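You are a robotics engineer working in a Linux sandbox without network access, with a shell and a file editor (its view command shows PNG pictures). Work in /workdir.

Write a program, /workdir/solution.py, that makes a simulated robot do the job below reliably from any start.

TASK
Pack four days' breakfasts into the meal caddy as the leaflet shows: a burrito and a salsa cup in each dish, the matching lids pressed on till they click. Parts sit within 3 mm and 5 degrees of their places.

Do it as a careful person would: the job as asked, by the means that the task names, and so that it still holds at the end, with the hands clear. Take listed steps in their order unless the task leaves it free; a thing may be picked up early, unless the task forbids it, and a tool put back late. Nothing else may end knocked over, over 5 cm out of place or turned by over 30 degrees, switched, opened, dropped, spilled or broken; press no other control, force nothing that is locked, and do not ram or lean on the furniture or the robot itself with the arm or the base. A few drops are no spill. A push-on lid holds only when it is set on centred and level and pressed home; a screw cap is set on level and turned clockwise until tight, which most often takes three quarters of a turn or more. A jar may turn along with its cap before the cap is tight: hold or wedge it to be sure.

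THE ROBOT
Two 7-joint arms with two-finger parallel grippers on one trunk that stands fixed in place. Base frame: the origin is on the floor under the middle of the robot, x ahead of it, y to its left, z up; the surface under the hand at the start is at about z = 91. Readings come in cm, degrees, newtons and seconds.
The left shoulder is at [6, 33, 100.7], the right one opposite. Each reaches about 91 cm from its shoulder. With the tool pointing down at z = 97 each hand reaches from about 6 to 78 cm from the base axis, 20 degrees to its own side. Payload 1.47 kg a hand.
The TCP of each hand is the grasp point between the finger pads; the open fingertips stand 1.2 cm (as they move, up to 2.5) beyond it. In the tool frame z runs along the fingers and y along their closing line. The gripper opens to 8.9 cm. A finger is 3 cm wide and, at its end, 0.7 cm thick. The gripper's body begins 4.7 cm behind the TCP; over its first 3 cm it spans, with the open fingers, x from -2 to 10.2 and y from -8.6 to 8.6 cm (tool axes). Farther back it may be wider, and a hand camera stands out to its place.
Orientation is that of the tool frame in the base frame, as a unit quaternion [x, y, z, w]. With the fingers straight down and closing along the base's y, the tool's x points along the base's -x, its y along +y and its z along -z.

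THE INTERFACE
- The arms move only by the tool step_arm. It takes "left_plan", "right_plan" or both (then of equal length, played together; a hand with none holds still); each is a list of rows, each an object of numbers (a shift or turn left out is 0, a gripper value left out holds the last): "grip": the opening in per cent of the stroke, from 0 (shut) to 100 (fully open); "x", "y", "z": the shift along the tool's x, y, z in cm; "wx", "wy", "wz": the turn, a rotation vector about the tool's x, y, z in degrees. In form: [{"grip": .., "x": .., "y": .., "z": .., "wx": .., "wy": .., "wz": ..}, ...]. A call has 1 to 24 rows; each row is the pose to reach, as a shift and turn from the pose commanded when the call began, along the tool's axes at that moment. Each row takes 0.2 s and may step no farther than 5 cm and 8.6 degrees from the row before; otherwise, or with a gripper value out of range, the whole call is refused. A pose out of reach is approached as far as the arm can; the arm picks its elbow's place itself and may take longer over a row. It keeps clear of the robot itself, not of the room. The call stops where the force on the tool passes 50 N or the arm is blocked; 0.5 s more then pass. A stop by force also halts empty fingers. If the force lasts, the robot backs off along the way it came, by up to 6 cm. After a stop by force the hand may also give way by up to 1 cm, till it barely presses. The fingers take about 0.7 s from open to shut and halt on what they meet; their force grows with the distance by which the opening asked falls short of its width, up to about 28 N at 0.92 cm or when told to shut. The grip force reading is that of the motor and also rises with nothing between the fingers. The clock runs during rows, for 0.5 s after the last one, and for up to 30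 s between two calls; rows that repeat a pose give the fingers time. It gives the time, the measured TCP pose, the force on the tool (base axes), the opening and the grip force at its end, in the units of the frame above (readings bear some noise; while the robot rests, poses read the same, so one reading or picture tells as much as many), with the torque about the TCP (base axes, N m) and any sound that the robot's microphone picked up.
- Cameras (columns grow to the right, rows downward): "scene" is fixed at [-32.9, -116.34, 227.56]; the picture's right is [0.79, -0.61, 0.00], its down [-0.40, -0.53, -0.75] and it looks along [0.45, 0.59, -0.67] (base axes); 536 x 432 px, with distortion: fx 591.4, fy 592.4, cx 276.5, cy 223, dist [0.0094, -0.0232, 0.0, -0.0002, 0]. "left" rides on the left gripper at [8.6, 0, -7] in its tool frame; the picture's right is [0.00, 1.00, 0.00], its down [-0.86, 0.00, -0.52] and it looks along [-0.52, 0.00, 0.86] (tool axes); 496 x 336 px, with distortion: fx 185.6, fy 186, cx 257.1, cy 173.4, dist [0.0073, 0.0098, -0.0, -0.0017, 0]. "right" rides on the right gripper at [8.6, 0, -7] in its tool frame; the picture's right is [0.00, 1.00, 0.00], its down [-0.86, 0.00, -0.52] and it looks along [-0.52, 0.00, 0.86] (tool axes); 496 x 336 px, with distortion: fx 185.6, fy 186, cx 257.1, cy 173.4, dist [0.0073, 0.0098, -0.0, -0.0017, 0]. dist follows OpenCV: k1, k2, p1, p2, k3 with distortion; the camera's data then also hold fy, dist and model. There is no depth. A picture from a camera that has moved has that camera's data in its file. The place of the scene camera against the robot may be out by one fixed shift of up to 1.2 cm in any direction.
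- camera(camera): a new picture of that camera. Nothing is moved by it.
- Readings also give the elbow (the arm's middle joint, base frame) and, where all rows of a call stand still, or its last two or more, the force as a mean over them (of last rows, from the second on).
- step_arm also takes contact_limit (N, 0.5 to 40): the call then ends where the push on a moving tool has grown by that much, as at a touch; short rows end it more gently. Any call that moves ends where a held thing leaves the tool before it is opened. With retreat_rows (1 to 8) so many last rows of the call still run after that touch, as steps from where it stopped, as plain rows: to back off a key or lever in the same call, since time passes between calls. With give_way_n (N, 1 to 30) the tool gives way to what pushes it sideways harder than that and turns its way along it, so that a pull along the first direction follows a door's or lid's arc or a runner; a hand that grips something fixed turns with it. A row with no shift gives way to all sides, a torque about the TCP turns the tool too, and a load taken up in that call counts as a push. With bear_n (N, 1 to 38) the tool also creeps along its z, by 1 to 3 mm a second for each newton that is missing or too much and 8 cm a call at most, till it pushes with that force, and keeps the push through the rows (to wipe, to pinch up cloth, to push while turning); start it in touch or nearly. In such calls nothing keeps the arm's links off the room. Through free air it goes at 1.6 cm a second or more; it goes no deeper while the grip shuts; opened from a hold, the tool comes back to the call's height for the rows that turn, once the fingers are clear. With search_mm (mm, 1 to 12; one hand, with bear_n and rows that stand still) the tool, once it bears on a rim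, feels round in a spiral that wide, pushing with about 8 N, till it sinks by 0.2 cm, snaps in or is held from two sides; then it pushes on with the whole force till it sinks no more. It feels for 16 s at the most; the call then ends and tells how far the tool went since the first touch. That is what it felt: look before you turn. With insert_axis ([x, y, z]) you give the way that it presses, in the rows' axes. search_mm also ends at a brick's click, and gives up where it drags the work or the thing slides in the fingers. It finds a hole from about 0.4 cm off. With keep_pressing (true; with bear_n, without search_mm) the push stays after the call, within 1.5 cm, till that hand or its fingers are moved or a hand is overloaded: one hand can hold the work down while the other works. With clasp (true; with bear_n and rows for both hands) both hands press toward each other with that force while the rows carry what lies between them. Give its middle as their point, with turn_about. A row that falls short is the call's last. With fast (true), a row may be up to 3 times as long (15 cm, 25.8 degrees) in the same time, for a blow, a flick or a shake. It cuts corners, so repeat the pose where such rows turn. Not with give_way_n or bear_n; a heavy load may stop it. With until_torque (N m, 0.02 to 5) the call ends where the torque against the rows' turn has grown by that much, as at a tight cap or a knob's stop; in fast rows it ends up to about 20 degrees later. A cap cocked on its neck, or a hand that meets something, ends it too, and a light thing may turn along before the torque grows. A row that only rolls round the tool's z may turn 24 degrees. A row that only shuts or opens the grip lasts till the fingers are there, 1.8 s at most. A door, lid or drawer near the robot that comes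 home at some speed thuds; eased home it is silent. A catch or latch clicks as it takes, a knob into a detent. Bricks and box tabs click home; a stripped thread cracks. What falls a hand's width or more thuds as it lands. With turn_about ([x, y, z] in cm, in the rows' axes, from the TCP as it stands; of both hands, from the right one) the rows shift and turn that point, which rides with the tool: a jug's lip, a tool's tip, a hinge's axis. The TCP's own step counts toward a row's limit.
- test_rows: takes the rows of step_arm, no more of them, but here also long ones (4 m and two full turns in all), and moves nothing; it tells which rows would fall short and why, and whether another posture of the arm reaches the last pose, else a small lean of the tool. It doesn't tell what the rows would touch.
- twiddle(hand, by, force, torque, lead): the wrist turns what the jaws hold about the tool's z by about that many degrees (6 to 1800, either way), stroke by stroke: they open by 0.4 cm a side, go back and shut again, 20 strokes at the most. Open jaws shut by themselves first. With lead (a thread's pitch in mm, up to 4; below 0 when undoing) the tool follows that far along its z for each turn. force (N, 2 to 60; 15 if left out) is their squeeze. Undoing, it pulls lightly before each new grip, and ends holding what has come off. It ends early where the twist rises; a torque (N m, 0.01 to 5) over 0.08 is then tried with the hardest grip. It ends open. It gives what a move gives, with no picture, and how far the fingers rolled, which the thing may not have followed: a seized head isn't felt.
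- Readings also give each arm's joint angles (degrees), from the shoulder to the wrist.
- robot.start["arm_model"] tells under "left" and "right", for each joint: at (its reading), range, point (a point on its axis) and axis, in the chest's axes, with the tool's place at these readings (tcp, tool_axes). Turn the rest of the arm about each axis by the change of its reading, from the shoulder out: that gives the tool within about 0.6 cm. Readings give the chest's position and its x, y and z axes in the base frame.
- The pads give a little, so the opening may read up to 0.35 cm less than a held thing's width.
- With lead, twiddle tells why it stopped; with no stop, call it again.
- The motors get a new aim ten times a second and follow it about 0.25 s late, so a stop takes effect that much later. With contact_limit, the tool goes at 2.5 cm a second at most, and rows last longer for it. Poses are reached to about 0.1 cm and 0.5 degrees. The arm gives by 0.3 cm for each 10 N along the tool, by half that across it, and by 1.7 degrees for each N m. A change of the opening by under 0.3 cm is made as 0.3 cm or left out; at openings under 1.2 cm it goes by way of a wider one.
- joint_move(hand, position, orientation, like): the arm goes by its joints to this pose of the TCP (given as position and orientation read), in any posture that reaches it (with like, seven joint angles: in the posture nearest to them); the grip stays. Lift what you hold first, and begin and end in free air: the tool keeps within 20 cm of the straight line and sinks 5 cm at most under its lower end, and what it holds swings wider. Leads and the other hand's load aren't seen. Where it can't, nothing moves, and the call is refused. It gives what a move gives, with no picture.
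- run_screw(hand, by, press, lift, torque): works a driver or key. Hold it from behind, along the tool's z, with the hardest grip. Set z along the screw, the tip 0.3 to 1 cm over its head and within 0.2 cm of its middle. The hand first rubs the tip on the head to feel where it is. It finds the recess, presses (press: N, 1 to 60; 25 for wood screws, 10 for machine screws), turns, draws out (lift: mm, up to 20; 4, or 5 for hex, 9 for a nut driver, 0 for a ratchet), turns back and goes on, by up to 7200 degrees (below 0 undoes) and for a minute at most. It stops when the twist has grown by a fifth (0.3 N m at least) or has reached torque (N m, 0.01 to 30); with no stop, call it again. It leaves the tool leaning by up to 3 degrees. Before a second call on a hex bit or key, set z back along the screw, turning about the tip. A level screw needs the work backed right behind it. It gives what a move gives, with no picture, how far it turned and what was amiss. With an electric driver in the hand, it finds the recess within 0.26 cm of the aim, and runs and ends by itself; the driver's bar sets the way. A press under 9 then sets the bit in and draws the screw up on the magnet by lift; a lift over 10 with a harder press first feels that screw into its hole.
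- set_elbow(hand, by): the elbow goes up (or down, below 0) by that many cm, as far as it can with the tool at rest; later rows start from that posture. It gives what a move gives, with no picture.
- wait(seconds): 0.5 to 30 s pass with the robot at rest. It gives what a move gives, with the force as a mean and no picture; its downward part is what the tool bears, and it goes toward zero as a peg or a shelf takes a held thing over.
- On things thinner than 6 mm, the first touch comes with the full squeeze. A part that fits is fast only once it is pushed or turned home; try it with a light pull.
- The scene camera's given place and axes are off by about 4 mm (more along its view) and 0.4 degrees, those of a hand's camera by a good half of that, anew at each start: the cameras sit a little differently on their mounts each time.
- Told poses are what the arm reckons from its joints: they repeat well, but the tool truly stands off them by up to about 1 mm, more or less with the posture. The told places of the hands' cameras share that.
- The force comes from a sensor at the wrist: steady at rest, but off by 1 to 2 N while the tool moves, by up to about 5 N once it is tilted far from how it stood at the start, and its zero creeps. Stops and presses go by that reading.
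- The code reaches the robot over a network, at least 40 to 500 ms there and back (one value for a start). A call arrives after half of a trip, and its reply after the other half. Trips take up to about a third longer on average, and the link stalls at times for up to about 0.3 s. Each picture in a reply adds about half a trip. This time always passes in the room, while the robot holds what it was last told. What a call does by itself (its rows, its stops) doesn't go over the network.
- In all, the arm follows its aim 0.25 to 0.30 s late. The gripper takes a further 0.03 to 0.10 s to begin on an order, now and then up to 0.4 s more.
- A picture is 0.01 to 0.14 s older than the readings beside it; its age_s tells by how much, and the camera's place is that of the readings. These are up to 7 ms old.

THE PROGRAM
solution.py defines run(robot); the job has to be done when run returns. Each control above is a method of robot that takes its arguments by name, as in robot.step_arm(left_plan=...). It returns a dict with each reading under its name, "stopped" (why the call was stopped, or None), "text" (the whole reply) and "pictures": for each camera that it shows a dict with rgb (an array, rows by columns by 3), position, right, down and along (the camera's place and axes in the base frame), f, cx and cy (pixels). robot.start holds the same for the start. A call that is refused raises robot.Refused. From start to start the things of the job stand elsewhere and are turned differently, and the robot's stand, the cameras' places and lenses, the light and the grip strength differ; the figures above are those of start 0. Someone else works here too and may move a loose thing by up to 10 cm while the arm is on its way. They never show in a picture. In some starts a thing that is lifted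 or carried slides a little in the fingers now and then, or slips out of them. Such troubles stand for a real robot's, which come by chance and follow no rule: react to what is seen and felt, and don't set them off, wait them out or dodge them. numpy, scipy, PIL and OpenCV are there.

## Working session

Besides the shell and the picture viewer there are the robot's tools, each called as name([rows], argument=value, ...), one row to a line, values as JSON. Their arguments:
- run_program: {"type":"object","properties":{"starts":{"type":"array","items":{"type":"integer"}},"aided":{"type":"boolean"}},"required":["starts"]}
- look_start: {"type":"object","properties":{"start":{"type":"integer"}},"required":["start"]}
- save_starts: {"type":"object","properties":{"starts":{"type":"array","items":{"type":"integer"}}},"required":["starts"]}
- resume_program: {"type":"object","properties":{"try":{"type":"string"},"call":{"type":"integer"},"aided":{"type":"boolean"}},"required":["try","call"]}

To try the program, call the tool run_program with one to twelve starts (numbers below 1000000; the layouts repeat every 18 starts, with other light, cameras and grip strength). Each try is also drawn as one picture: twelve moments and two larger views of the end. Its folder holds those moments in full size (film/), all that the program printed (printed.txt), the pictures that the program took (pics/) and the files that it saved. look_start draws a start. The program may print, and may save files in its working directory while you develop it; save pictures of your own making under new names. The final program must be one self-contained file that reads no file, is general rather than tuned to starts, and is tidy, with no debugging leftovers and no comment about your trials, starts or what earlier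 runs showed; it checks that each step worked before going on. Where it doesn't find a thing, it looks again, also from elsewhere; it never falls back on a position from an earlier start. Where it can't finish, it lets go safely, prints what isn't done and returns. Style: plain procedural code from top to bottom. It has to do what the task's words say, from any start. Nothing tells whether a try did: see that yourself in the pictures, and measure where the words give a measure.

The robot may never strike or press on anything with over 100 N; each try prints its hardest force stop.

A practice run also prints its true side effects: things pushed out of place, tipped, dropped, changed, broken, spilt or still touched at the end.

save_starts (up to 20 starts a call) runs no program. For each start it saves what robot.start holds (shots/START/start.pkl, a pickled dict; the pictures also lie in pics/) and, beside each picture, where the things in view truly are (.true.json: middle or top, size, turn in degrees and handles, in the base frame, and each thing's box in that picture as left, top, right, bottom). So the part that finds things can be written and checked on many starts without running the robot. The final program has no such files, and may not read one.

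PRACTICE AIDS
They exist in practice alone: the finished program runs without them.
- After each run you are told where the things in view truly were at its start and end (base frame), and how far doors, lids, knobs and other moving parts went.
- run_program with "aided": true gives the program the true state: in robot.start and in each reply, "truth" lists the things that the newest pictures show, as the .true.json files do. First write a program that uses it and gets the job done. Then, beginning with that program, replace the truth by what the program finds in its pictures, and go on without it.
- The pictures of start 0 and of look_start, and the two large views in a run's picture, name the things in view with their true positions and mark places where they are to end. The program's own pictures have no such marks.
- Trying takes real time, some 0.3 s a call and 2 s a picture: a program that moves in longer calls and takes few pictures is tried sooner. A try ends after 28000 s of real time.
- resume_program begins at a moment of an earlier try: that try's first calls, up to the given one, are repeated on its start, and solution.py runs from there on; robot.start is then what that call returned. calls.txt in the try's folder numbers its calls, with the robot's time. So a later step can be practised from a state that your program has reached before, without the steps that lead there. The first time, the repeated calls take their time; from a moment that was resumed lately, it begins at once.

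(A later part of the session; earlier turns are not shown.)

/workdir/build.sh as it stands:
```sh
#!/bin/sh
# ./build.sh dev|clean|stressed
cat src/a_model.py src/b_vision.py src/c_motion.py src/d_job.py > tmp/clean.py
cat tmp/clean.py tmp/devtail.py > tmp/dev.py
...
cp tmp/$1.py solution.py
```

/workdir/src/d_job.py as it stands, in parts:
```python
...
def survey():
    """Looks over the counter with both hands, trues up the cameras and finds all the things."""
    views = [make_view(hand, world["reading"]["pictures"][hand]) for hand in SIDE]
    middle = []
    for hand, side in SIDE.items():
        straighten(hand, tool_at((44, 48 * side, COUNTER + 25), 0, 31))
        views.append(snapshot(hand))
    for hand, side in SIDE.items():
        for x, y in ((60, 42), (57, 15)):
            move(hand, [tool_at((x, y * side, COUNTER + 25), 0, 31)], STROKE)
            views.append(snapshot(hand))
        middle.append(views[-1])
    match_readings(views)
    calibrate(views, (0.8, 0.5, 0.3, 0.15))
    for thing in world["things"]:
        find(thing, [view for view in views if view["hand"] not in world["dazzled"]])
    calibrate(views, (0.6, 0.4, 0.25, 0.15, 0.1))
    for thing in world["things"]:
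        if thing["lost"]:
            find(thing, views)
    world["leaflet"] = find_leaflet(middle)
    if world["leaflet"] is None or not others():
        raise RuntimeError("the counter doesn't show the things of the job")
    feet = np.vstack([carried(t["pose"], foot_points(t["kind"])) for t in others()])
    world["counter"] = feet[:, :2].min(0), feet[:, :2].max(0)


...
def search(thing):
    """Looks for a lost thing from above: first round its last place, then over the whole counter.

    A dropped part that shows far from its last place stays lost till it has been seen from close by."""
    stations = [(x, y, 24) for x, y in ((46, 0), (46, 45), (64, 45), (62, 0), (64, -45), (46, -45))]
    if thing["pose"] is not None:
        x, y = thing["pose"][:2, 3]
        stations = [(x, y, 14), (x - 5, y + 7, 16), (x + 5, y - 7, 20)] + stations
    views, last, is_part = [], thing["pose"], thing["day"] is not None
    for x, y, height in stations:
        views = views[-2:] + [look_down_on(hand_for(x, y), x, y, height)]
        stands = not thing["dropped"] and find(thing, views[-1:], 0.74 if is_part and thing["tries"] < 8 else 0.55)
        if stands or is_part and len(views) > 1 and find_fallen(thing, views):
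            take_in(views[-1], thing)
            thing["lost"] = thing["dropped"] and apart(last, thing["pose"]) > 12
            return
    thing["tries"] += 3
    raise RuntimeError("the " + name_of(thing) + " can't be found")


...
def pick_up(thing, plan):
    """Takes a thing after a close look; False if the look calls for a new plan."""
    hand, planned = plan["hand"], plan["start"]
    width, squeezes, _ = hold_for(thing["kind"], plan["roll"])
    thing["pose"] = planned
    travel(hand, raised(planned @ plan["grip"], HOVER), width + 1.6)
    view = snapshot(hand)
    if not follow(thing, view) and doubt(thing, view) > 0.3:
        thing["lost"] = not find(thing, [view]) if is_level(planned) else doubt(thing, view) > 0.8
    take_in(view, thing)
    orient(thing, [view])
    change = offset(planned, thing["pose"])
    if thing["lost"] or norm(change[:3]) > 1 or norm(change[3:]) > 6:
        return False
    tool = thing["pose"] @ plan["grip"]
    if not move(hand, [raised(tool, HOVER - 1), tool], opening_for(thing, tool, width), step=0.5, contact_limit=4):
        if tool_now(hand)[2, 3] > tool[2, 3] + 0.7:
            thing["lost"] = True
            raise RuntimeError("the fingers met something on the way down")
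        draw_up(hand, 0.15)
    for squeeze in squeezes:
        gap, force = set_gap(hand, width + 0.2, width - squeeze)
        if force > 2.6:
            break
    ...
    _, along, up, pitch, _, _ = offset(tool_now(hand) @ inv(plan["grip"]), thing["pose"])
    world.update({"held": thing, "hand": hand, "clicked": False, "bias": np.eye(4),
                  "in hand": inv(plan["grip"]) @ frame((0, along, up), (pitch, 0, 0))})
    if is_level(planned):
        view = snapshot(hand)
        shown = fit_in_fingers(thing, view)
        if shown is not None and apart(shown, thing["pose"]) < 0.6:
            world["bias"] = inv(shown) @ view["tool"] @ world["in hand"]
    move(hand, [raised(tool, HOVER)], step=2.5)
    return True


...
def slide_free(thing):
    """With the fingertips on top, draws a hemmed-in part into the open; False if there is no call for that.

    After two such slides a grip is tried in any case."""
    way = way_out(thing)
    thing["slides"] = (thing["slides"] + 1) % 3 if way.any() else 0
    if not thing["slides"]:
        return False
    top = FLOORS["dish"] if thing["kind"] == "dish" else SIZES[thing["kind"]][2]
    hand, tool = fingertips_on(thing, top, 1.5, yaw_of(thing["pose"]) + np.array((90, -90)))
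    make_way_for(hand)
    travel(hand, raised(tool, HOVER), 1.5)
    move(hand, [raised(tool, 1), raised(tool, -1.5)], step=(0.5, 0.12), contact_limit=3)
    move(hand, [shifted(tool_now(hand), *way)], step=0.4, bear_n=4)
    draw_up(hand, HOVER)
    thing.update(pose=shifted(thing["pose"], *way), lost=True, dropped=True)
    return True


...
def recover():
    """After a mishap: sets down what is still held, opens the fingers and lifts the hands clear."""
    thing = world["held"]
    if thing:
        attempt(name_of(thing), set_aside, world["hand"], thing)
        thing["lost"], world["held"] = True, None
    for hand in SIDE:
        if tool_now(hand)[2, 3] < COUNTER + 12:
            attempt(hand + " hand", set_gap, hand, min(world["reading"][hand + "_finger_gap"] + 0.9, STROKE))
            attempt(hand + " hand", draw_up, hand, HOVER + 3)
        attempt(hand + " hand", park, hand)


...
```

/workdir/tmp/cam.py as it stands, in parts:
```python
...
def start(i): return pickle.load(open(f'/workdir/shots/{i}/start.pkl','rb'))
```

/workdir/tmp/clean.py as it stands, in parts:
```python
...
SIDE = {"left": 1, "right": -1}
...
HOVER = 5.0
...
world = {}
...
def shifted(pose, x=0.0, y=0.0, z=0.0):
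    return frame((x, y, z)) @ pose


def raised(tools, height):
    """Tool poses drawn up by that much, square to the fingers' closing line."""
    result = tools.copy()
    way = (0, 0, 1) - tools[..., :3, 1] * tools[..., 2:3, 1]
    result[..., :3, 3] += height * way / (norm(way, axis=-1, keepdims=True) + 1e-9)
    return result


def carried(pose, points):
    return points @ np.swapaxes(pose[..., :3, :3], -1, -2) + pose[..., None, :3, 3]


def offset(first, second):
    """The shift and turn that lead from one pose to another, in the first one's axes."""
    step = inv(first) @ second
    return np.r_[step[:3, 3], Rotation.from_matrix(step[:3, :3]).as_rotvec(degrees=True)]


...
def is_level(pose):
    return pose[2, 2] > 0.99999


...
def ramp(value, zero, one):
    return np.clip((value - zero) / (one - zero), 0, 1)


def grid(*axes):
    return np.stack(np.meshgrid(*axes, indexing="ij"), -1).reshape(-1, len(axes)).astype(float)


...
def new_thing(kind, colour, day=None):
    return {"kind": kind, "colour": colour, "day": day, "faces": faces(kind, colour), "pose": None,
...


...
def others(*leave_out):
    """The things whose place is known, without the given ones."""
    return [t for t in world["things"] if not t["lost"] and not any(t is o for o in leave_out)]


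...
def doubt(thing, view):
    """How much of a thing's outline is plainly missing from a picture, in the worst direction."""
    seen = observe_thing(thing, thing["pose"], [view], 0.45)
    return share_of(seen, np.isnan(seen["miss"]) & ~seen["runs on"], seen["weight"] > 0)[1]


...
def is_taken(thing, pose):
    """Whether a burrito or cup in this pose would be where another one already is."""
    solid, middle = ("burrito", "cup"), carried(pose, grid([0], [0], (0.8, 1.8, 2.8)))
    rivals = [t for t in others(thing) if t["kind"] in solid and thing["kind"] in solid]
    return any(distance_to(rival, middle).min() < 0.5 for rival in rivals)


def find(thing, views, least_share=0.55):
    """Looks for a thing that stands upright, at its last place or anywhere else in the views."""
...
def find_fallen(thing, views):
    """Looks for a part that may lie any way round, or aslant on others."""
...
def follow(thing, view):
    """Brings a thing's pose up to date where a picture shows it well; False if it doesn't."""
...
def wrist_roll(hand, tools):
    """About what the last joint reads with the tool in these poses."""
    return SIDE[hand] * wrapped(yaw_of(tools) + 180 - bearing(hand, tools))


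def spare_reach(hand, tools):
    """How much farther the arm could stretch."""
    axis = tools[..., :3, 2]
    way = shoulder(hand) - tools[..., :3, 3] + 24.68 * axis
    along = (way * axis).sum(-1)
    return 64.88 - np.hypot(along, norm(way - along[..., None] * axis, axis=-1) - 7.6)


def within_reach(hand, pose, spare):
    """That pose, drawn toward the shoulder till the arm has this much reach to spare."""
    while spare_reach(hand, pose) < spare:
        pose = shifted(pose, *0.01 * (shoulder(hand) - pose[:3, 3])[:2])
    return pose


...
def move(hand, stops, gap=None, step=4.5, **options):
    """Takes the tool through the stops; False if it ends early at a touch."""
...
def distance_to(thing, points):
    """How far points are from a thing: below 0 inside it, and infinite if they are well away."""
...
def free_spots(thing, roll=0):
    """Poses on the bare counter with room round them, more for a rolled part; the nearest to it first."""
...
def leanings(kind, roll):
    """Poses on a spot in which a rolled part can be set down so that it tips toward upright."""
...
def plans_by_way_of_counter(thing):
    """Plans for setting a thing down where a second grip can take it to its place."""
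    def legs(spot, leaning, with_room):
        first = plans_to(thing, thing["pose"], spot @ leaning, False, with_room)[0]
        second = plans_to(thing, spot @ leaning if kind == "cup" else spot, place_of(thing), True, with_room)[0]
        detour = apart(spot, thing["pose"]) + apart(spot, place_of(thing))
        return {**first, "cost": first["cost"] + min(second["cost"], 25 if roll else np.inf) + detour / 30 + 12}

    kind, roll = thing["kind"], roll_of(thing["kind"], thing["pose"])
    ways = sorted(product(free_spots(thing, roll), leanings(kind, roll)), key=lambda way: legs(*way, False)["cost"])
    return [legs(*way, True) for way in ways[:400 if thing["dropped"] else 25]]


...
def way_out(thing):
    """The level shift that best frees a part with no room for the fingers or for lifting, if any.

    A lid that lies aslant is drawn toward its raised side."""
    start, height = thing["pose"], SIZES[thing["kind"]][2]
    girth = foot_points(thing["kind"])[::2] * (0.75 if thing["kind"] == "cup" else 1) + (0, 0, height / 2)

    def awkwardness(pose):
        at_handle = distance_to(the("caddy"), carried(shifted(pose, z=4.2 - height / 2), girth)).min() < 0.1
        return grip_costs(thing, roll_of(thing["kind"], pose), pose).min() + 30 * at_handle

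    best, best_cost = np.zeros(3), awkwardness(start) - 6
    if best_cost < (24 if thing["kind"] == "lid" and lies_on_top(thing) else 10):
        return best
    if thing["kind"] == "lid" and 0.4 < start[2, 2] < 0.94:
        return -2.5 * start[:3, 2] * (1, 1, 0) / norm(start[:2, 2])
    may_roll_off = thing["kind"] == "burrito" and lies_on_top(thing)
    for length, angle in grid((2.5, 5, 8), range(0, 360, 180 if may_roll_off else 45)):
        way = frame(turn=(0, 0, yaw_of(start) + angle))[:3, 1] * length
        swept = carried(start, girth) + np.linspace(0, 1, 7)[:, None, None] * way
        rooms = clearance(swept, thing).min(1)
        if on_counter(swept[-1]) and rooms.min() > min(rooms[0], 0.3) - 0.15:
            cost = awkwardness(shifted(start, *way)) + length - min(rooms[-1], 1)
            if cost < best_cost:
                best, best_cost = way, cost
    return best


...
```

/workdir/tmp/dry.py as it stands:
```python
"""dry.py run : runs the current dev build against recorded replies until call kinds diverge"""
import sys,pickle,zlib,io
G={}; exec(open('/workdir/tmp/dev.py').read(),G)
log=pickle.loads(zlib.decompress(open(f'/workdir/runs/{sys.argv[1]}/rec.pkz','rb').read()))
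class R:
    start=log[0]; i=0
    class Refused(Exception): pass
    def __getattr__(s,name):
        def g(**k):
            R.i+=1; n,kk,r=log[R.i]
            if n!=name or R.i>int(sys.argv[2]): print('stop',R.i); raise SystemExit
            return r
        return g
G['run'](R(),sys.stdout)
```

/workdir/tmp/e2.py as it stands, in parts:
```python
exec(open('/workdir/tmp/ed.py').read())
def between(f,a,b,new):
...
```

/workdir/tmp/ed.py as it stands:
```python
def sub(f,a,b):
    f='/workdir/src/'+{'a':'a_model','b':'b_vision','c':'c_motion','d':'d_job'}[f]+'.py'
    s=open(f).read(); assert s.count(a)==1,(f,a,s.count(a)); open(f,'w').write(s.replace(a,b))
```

View /workdir/tmp/a.png

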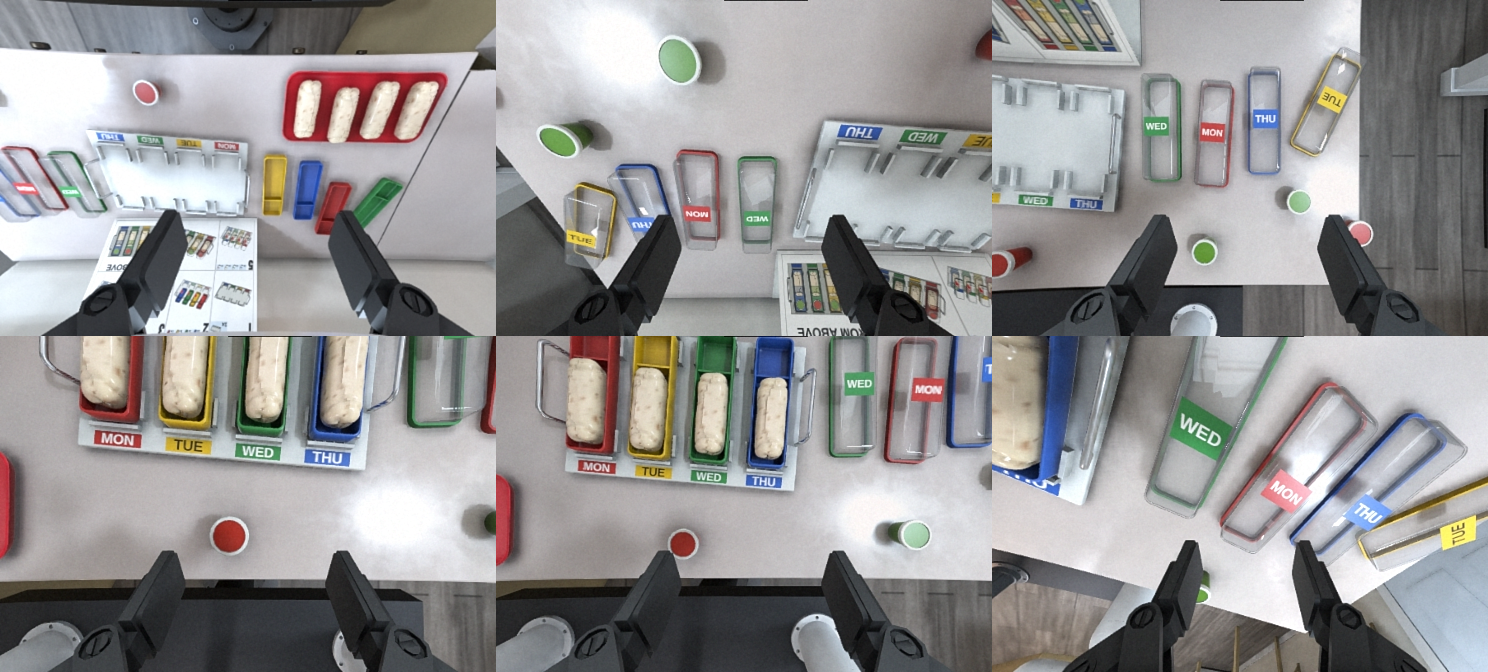

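```bash
cd /workdir && cp -r src tmp/src024 && cat > tmp/e3.py <<'E'
exec(open('/workdir/tmp/ed.py').read())
sub('b','distance_to(rival, middle).min() < 0.5 for','distance_to(rival, middle).min() < (1.3 if is_level(pose) else 0.5) for')
sub('a','''"pose": None,
            "lost": True, "packed": False, "dropped": False, "sense": 0.0, "tries": 0, "mishaps": 0, "slides": 0}''',
'''"pose": None, "sense": 0.0,
            "lost": True, "handled": False, "dropped": False, "packed": False, "tries": 0, "mishaps": 0, "slides": 0}''')
sub('d','''        if stands or is_part and len(views) > 1 and find_fallen(thing, views):''',
'''        if stands or (thing["handled"] or thing["mishaps"]) and len(views) > 1 and find_fallen(thing, views):''')
sub('d','''    tool = thing["pose"] @ plan["grip"]
    if not move(''','''    tool, thing["handled"] = thing["pose"] @ plan["grip"], True
    if not move(''')
sub('d','lost=True, dropped=True)','lost=True, handled=True, dropped=True)')
sub('d','''    if not follow(thing, view) and doubt(thing, view) > 0.3:
        thing["lost"] = not find(thing, [view]) if is_level(planned) else doubt(thing, view) > 0.8
''','''    if not follow(thing, view) and doubt(thing, view) > (0.3 if is_level(planned) else 0.5 + 0.03 * thing["tries"]):
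        thing["lost"] = not (is_level(planned) and find(thing, [view]))
''')
sub('d','''    move(hand, [raised(tool, HOVER)], step=2.5)
''','''    move(hand, [within_reach(hand, shifted(tool, z=HOVER), 0.3)], step=2.5)
''')
sub('d','''    for thing in world["things"]:
        find(thing, [view for''','''    for thing in sorted(world["things"], key=lambda t: t["kind"] not in ("caddy", "tray", "lid")):
        find(thing, [view for''')
sub('b','''    """Whether a burrito or cup in this pose would be where another one already is."""
    solid, middle = ("burrito", "cup"), carried(pose, grid([0], [0], (0.8, 1.8, 2.8)))
    rivals = [t for t in others(thing) if t["kind"] in solid and thing["kind"] in solid]
''','''    """Whether a part in this pose would be where another one that looks like it already is."""
    solid, middle = ("burrito", "cup"), carried(pose, grid([0], [0], (0.8, 1.8, 2.8)))
    rivals = [t for t in others(thing) if t["kind"] in solid and thing["kind"] in solid
              or t["kind"] == "lid" and t["colour"] == thing["colour"] and not (t["handled"] or thing["handled"])]
''')
sub('c','''    for hand in SIDE:
        spare, wrist = spare_reach(hand, raised(tools, HOVER + 1)), np.abs(wrist_roll(hand, tools))
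        costs.append(cost + 4 * ramp(spare, 3.5, 0.7) + 4 * ramp(spare, 40, 48) + wrist / 150
                     + 5 * ramp(wrist, 148, 168) + np.where((spare < 0.7) | (spare > 48) | (wrist > 168), np.inf, 0))
''','''    for hand, side in SIDE.items():
        spare, wrist = spare_reach(hand, raised(tools, HOVER + 1)), np.abs(wrist_roll(hand, tools))
        strain = 4 * ramp(spare, 3.5, 0.7) + 4 * ramp(spare, 40, 48) + wrist / 150 + (wrist / 112) ** 4
        strain += 10 * ramp(side * tools[..., 1, 3], -22, -40)
        costs.append(cost + np.where((spare < 0.7) | (spare > 48) | (wrist > 168), np.inf, strain))
''')
sub('c','''    ways = sorted(product(free_spots(thing, roll), leanings(kind, roll)), key=lambda way: legs(*way, False)["cost"])
''','''    spots = [spot for spot in free_spots(thing, roll) if norm(offset(thing["pose"], spot) / (6, 6, 6, 40, 40, 40)) > 1]
    ways = sorted(product(spots, leanings(kind, roll)), key=lambda way: legs(*way, False)["cost"])
''')
sub('c','0.4 < start[2, 2] < 0.94','0.67 < start[2, 2] < 0.94')
E
python tmp/e3.py && ./build.sh dev && for r in 024_start75 024_start87; do python tmp/dry.py $r 13 | grep "find .* cup\|find .* dish" | cut -c1-150; done; cat tmp/t_survey.py | head -20
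```

```text
  19.5 find MON dish False None 0.00 0.00 0.00 0.06 0.00 0.00 s0.00 
  19.5 find TUE dish True (62.22 19.69 0.00 y-93.8 t0.0) 0.82 s0.12 est-true [0.12 0.39 0.  ] dyaw 0.2 tilt 0
  19.5 find WED dish False None 0.00 0.00 0.01 0.00 0.00 0.00 s0.00 
  19.5 find THU dish True (56.15 29.59 0.00 y94.0 t0.0) 0.84 s0.00 est-true [0.05 0.49 0.  ] dyaw -180.0 tilt 0
  19.5 find MON cup False None 0.16 0.11 0.00 0.14 0.19 0.00 s0.00 
  19.5 find TUE cup True (37.41 -55.38 -0.00 y0.4 t0.0) 0.91 s0.00 est-true [0.01 0.12 0.05] dyaw 0.0 tilt 0
  19.5 find WED cup False None 0.16 0.11 0.00 0.14 0.19 0.00 s0.00 
  19.5 find THU cup True (36.89 -47.41 -0.00 y0.4 t0.0) 0.91 s0.00 est-true [-0.01  0.09  0.05] dyaw 0.0 tilt 0
  19.5 find MON dish True (66.23 38.66 -0.00 y85.8 t0.0) 0.90 s0.25 est-true [ 0.03  0.06 -0.  ] dyaw -0.2 tilt 0
  19.5 find WED dish True (57.10 50.09 -0.00 y78.7 t0.0) 0.63 0.90 s0.38 est-true [ 0.   -0.01 -0.  ] dyaw 0.7 tilt 0
  19.5 find MON cup False None 0.16 0.00 0.18 0.28 0.09 0.09 s0.00 
  19.5 find WED cup False None 0.16 0.00 0.18 0.28 0.09 0.09 s0.00 
  19.3 find MON dish True (64.17 35.24 0.00 y-94.9 t0.0) 0.90 s0.44 est-true [-0.13  0.04  0.  ] dyaw 0.1 tilt 0
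  19.3 find TUE dish True (56.28 18.33 0.00 y-90.7 t0.0) 0.90 s0.55 est-true [-0.12  0.03  0.  ] dyaw -0.7 tilt 0
  19.3 find WED dish True (62.90 45.92 0.00 y69.0 t0.0) 0.90 s0.51 est-true [-0.1   0.02  0.  ] dyaw -0.0 tilt 0
  19.3 find THU dish True (58.00 27.28 0.00 y-90.3 t0.0) 0.88 s0.28 est-true [-0.    0.08  0.  ] dyaw -0.3 tilt 0
  19.3 find MON cup True (33.17 -6.73 -0.00 y0.2 t0.0) 0.91 s0.00 est-true [-0.03  0.27  0.05] dyaw 0.0 tilt 0
  19.3 find TUE cup True (43.28 -56.72 0.00 y0.6 t0.0) 0.91 s0.00 est-true [-0.02  0.08  0.05] dyaw 0.0 tilt 0
  19.3 find WED cup False None 0.00 0.05 0.03 0.03 0.02 0.15 s0.00 
  19.3 find THU cup True (34.68 -40.41 0.00 y-0.6 t0.0) 0.95 s0.00 est-true [0.08 0.09 0.05] dyaw 0.0 tilt 0
  19.3 find WED cup False None 0.00 0.08 0.03 0.02 0.02 0.08 s0.00 
import sys,time,pickle; sys.path.insert(0,'/workdir/tmp')
exec(open('/workdir/src/a_model.py').read()+open('/workdir/src/b_vision.py').read())
from truth import truth
np.set_printoptions(suppress=True,precision=2,linewidth=200)
def setup(L):
    world.clear(); world.update({'told mount':{},'mount':{}}); views=[]
    world['things']=[new_thing('caddy','white'),new_thing('tray','red')]+[new_thing(k,c,d) for k in STEPS for d,c in enumerate(STEPS[k])]
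    for tag,h,p,r in L:
        world['reading']=r
        if h not in world['mount']:
            world['told mount'][h]=world['mount'][h]=inv(frame(r[h+'_position'],Rotation.from_quat(r[h+'_orientation']).as_rotvec(degrees=True)))@camera_pose(p)
        views.append(make_view(h,p))
    return views
def errs(st):
    out=[]
    for t in world['things']:
        if t['lost']: out.append('%s:LOST'%t['kind']); continue
        c=[x for x in truth(st%18) if x['name'].split()[-1]==t['kind'] and norm(np.array(x['centre'][:2])-t['pose'][:2,3])<3]
        if c:
            e=t['pose'][:2,3]-c[0]['centre'][:2]; a=wrapped(yaw_of(t['pose'])-c[0]['yaw'])
```

```bash
cd /workdir && cat build.sh && wc -l src/*.py && ls runs | tail -20
```

```text
#!/bin/sh
# ./build.sh dev|clean|stressed
cat src/a_model.py src/b_vision.py src/c_motion.py src/d_job.py > tmp/clean.py
cat tmp/clean.py tmp/devtail.py > tmp/dev.py
(cat tmp/dev.py tmp/stress.py; echo "LIMITS[:] = 18, 1400") > tmp/stressed.py
cp tmp/$1.py solution.py
  255 src/a_model.py
  562 src/b_vision.py
  418 src/c_motion.py
  351 src/d_job.py
 1586 total
018_start54
018_start57
018_start61
018_start71
019_start72
019_start73
019_start75
019_start76
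019_start77
019_start78
019_start79
019_start81
024_start75
024_start80
024_start82
024_start83
024_start84
024_start85
024_start86
024_start87
```

```bash
cd /workdir && cat src/a_model.py
```

```text
"""Packs four breakfasts into the meal caddy, in the order of the leaflet.

Lengths are in cm and angles in degrees. A pose is a 4 x 4 matrix. The frame of
a thing has its origin on the foot, z up and y along the dishes toward the cup.
"""
from itertools import product

import cv2
import numpy as np
from numpy.linalg import inv, norm
from scipy.linalg import eigh
from scipy.ndimage import gaussian_filter1d, median_filter, uniform_filter1d
from scipy.spatial.transform import Rotation

COUNTER = 91.0
SIDE = {"left": 1, "right": -1}
STROKE = 8.89
HOVER = 5.0

DAYS = ("MON", "TUE", "WED", "THU")
COLOURS = ("red", "yellow", "green", "blue")
STEPS = {"dish": COLOURS, "burrito": ("cream",) * 4, "cup": ("red", "lime") * 2, "lid": COLOURS}
HUES = {"red": 0, "yellow": 49, "lime": 104, "green": 135, "blue": 224}
SLOTS = (-12.9, -4.3, 4.3, 12.9)
IN_DISH = {"burrito": (0, -2.65, 0.4), "cup": (0, 6.48, 0.4), "lid": (0, 0, 1.68)}
FLOORS = {"tray": 0.4, "caddy": 1.2, "dish": 0.4}

# Half width, half length and height.
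SIZES = {"caddy": (19.1, 11.2, 4.5), "tray": (15.6, 7.0, 1.1), "dish": (2.7, 9.2, 2.2),
         "burrito": (2.1, 5.6, 3.6), "cup": (2.2, 2.2, 3.5), "lid": (3.0, 9.5, 3.4)}

# The robot, its newest readings, the cameras' mounts and all that has been seen.
world = {}


# ---------------------------------------------------------------- poses

def frame(place=(0, 0, 0), turn=(0, 0, 0)):
    pose = np.eye(4)
    pose[:3, :3] = Rotation.from_rotvec(turn, degrees=True).as_matrix()
    pose[:3, 3] = place
    return pose


def shifted(pose, x=0.0, y=0.0, z=0.0):
    return frame((x, y, z)) @ pose


def raised(tools, height):
    """Tool poses drawn up by that much, square to the fingers' closing line."""
    result = tools.copy()
    way = (0, 0, 1) - tools[..., :3, 1] * tools[..., 2:3, 1]
    result[..., :3, 3] += height * way / (norm(way, axis=-1, keepdims=True) + 1e-9)
    return result


def carried(pose, points):
    return points @ np.swapaxes(pose[..., :3, :3], -1, -2) + pose[..., None, :3, 3]


def offset(first, second):
    """The shift and turn that lead from one pose to another, in the first one's axes."""
    step = inv(first) @ second
    return np.r_[step[:3, 3], Rotation.from_matrix(step[:3, :3]).as_rotvec(degrees=True)]


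def apart(first, second):
    return norm(first[:2, 3] - second[:2, 3])


def yaw_of(pose):
    return np.degrees(np.arctan2(-pose[..., 0, 1], pose[..., 1, 1]))


def is_level(pose):
    return pose[2, 2] > 0.99999


def wrapped(angle):
    return (angle + 180) % 360 - 180


def ramp(value, zero, one):
    return np.clip((value - zero) / (one - zero), 0, 1)


def grid(*axes):
    return np.stack(np.meshgrid(*axes, indexing="ij"), -1).reshape(-1, len(axes)).astype(float)


# ---------------------------------------------------------------- shapes

def outline(width, length, radius, z, x=0.0, y=0.0):
    """Points round a level rectangle with rounded corners, given by its half sizes."""
    angles = np.radians(np.arange(0, 91, 15) if radius else [0])
    corner = np.c_[width - radius * (1 - np.cos(angles)), length - radius * (1 - np.sin(angles))]
    points = np.vstack([corner * signs for signs in grid((1, -1), (1, -1))])
    return np.c_[points + (x, y), np.full(len(points), z)]


def guides():
    """Middle and half sizes of the top of each rib that guides a dish into the caddy."""
    sides = [(x + a, 0.9 + b, 0.22, 1.6) for x in SLOTS for a in (-3.18, 3.18) for b in (-7, 7)]
    return sides + [(x, 0.9 + b, 2.79, 0.22) for x in SLOTS for b in (-9.72, 9.72)]


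def faces(kind, colour):
    """The convex parts of one colour whose outlines show a thing, each with its say in a match."""
    if kind == "caddy":
        labels = [(outline(2.79, 0.86, 0, 1.21, x, -10.06), c, 1) for x, c in zip(SLOTS, COLOURS)]
        return labels + [(outline(w, l, 0, 2.05, x, y), "white", 0.5) for x, y, w, l in guides()]
    if kind == "tray":
        return [(np.r_[outline(15.57, 7.02, 2.55, 1.03), outline(14.55, 6, 2.05, 0)], colour, 1)]
    if kind == "dish":
        rings = [outline(2.7, 9.2, 0.83, 2.1), outline(2.62, 9.14, 0.83, 0.45), outline(2.4, 8.9, 0.5, 0)]
        return [(np.vstack(rings), colour, 1)]
    if kind == "lid":
        band = np.r_[outline(2.97, 9.49, 1.12, 0.82), outline(2.97, 9.49, 1.12, 0)]
        return [(band, colour, 0.5), (outline(2.12, 1.615, 0, 3.38), "pure " + colour, 1.5)]
    if kind == "cup":
        wall = np.r_[outline(1.53, 1.53, 1.53, 0), outline(2, 2, 2, 3)]
        return [(outline(1.77, 1.77, 1.77, 3.41), colour, 2), (wall, colour, 0)]
    rings = []
    for angle in np.radians((0, 30, 60, 90)):
        ring = outline(1, 1, 1, 0)[:, [0, 2, 1]] * (2.13, 0, 1.74) * (0.48 + 0.52 * np.cos(angle))
        rings += [ring + (0.06, end * (3.92 + 1.53 * np.sin(angle)), 1.82) for end in (1, -1)]
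    return [(np.vstack(rings), colour, 1)]


def boxes(kind, to_sight=False):
    """Rows of middle and half sizes: where a thing bars the hand, or else the sight."""
    w, l, h = SIZES[kind]
    if kind == "caddy":
        ribs = [(x, y, 1.6, a, b, 0.45) for x, y, a, b in guides()]
        handles = [(x, 0.8, 4.1, 0.5, 5.8, 0.4) if to_sight else (x, 0.8, 2.3, 0.8, 5.8, 2.2)
                   for x in (-18.5, 18.5)]
        return np.array(ribs + handles + [(0, 0, 0.55, 18.2, l, 0.55)])
    if kind == "dish" and to_sight or kind == "tray":
        return np.array([(s * (w - 0.13), 0, h / 2, 0.2, l, h / 2) for s in (1, -1)]
                        + [(0, s * (l - 0.13), h / 2, w, 0.2, h / 2) for s in (1, -1)] + [(0, 0, 0.15, w, l, 0.15)])
    if kind == "burrito":
        return np.array([(0, 0, 1.8, w, l - 0.9, 0.9), (0, 0, 1.8, 1.7, l - 0.5, 1.5),
                         (0, 0, 1.8, 1.1, l - 0.9, 1.85), (0, 0, 1.8, 1.1, l, 1.0)])
    if kind == "cup":
        return np.array([(0, 0, 3.25, a, b, 0.25) for a, b in ((2.2, 1), (1.75, 1.75), (1, 2.2))]
                        + [(0, 0, 1.5, 1.6, 1.6, 1.5)])
    return np.array([(0, 0, h / 2, w, l, h / 2)])


def fingertip(gap):
    """How far the fingertips stand beyond the TCP at this opening."""
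    return np.sqrt(5.5 ** 2 - (gap / 2 - 0.9) ** 2) - 2.96


def finger_faces(gap):
    end = fingertip(gap) - 0.22
    across = (gap / 2, gap / 2 + 0.7)
    pad = np.r_[grid((-1.44, 1.44), across, [end]), grid((-1.55, 1.55), across, (end - 0.11, end - 3.5))]
    return [(pad * (1, side, 1), "black", 1) for side in (1, -1)]


def hand_boxes(gap):
    end = fingertip(gap)
    return np.array([(0, s * (gap / 2 + 0.6), end - 2, 1.65, 0.7, 2.1) for s in (1, -1)]
                    + [(0, s * (gap / 2 + 2), end - 6, 1.6, 2.8, 2.6) for s in (1, -1)]
                    + [(0, 0, -8, 3.7, 9, 0.5), (-0.8, 0, -6.5, 1, 9, 3.8)])


def hand_points(gap):
    """Points on the fingers, their links, the camera and the wrist, in the tool's frame."""
    end, y = fingertip(gap), gap / 2
    half = np.vstack([grid((-1.5, -0.5, 0.5, 1.5), (y, y + 0.7), [end]),
                      grid((-1.5, -0.5, 0.5, 1.5), [y + 1.2], (end - 0.7, end - 2.2)),
                      grid((-1.6, 1.6), [y + 2.2], [end - 4]), grid((-1.6, 1.6), [y + 3.3], [end - 5.5]),
                      grid((-2, 2), [y + 4.2], (-4.7, -7.7)), grid((-4, 4), [6.5], (-8, -14)),
                      grid([10.3], (1, 3), [-5.7]), grid((6.7, 11.7), [3], (-8, -10)),
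                      grid([-7.2], [3], (-9.5, -13.5)), grid((-5, 5), [5], (-20, -28))])
    return np.r_[half, half * (1, -1, 1)]


def probes(kind, colour, edge_on):
    """Groups of points of a thing that do (weight above 0) or don't show a colour from above."""
    w, l, h = SIZES[kind]
    if edge_on:
        along = np.linspace(0.8 - l, l - 0.8, 11)
        return [(colour, h, np.r_[[(0, 0)], grid([0], along)], 1.2), (colour, h, grid((-2, 2), along), -0.5),
                (colour, h, grid([0], (-l - 0.8, l + 0.8)), -0.2)]
    if kind == "caddy":
        across = np.array((0, -2.3, 2.3))
        return [(c, 1.2, grid(x + across, np.array(ys) - 10.06), weight) for x, c in zip(SLOTS, COLOURS)
                for ys, weight in (((0.4, -0.4), 0.25), ((-1.7, -3), -0.25))]
    if kind == "cup":
        circle = outline(1, 1, 1, 0)[::2, :2]
        return [(colour, h, np.r_[circle[:1] * 0, circle * 1.3], 1), (colour, h, circle * 2.15, -1)]
    if kind == "lid":
        band = np.r_[grid((-2.85, 2.85), np.linspace(-8, 8, 8)), grid((-1.5, 0, 1.5), (-9.35, 9.35))]
        return [(colour, h, grid((0, -1.7, 1.7), (1.1, -1.1)), 0.5), (colour, 0.5, band, 0.8),
                (colour, h, grid((-1, 0, 1), (-4.5, -2.4, 2.4, 4.5)), -0.8)]
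    along, across = np.linspace(0.8 - l, l - 0.8, 7), np.linspace(0.7 - w, w - 0.7, 3)
    z = 1.9 if kind == "burrito" else h
    return [(colour, z, np.r_[[(0, 0)], grid(across, along)], 1),
            (colour, z, grid((-w - 0.8, w + 0.8), along), -0.5),
            (colour, z, grid(across, (-l - 0.8, l + 0.8)), -0.5)]


def new_thing(kind, colour, day=None):
    return {"kind": kind, "colour": colour, "day": day, "faces": faces(kind, colour), "pose": None, "sense": 0.0,
            "lost": True, "handled": False, "dropped": False, "packed": False, "tries": 0, "mishaps": 0, "slides": 0}


def the(kind, day=None):
    return next(t for t in world["things"] if t["kind"] == kind and t["day"] == day)


def others(*leave_out):
    """The things whose place is known, without the given ones."""
    return [t for t in world["things"] if not t["lost"] and not any(t is o for o in leave_out)]


def place_of(thing):
    """The pose in which the leaflet shows a part."""
    if thing["kind"] == "dish":
        return the("caddy")["pose"] @ frame((SLOTS[thing["day"]], 0.92, FLOORS["caddy"]))
    return the("dish", thing["day"])["pose"] @ frame(IN_DISH[thing["kind"]])


def lies_on_top(thing):
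    return thing["pose"][2, 3] > COUNTER + 0.8


def about_middle(kind, turn):
    middle = frame((0, 0, SIZES[kind][2] / 2))
    return middle @ frame(turn=turn) @ inv(middle)


def roll_of(kind, pose):
    """How far a part lies rolled about its length, to the nearest way in which it can be gripped."""
    if kind == "cup":
        return 180 if pose[2, 2] < -0.3 else 0
    step = 30 if kind == "burrito" else 90
    return step * round(np.degrees(np.arctan2(-pose[2, 0], pose[2, 2])) / step)


def levelled(thing, pose):
    """That pose, set upright on whatever floor lies under it."""
    z = COUNTER
    for other in others(thing):
        if other["kind"] in FLOORS and SIZES[other["kind"]][0] > SIZES[thing["kind"]][0] - 0.5:
            if (np.abs(offset(other["pose"], pose)[:2]) < SIZES[other["kind"]][:2]).all():
                on_dish = other["kind"] == "dish" and thing["kind"] in IN_DISH
                rise = IN_DISH[thing["kind"]][2] if on_dish else FLOORS[other["kind"]]
                z = max(z, other["pose"][2, 3] + rise)
    return frame((*pose[:2, 3], z), (0, 0, yaw_of(pose)))
```

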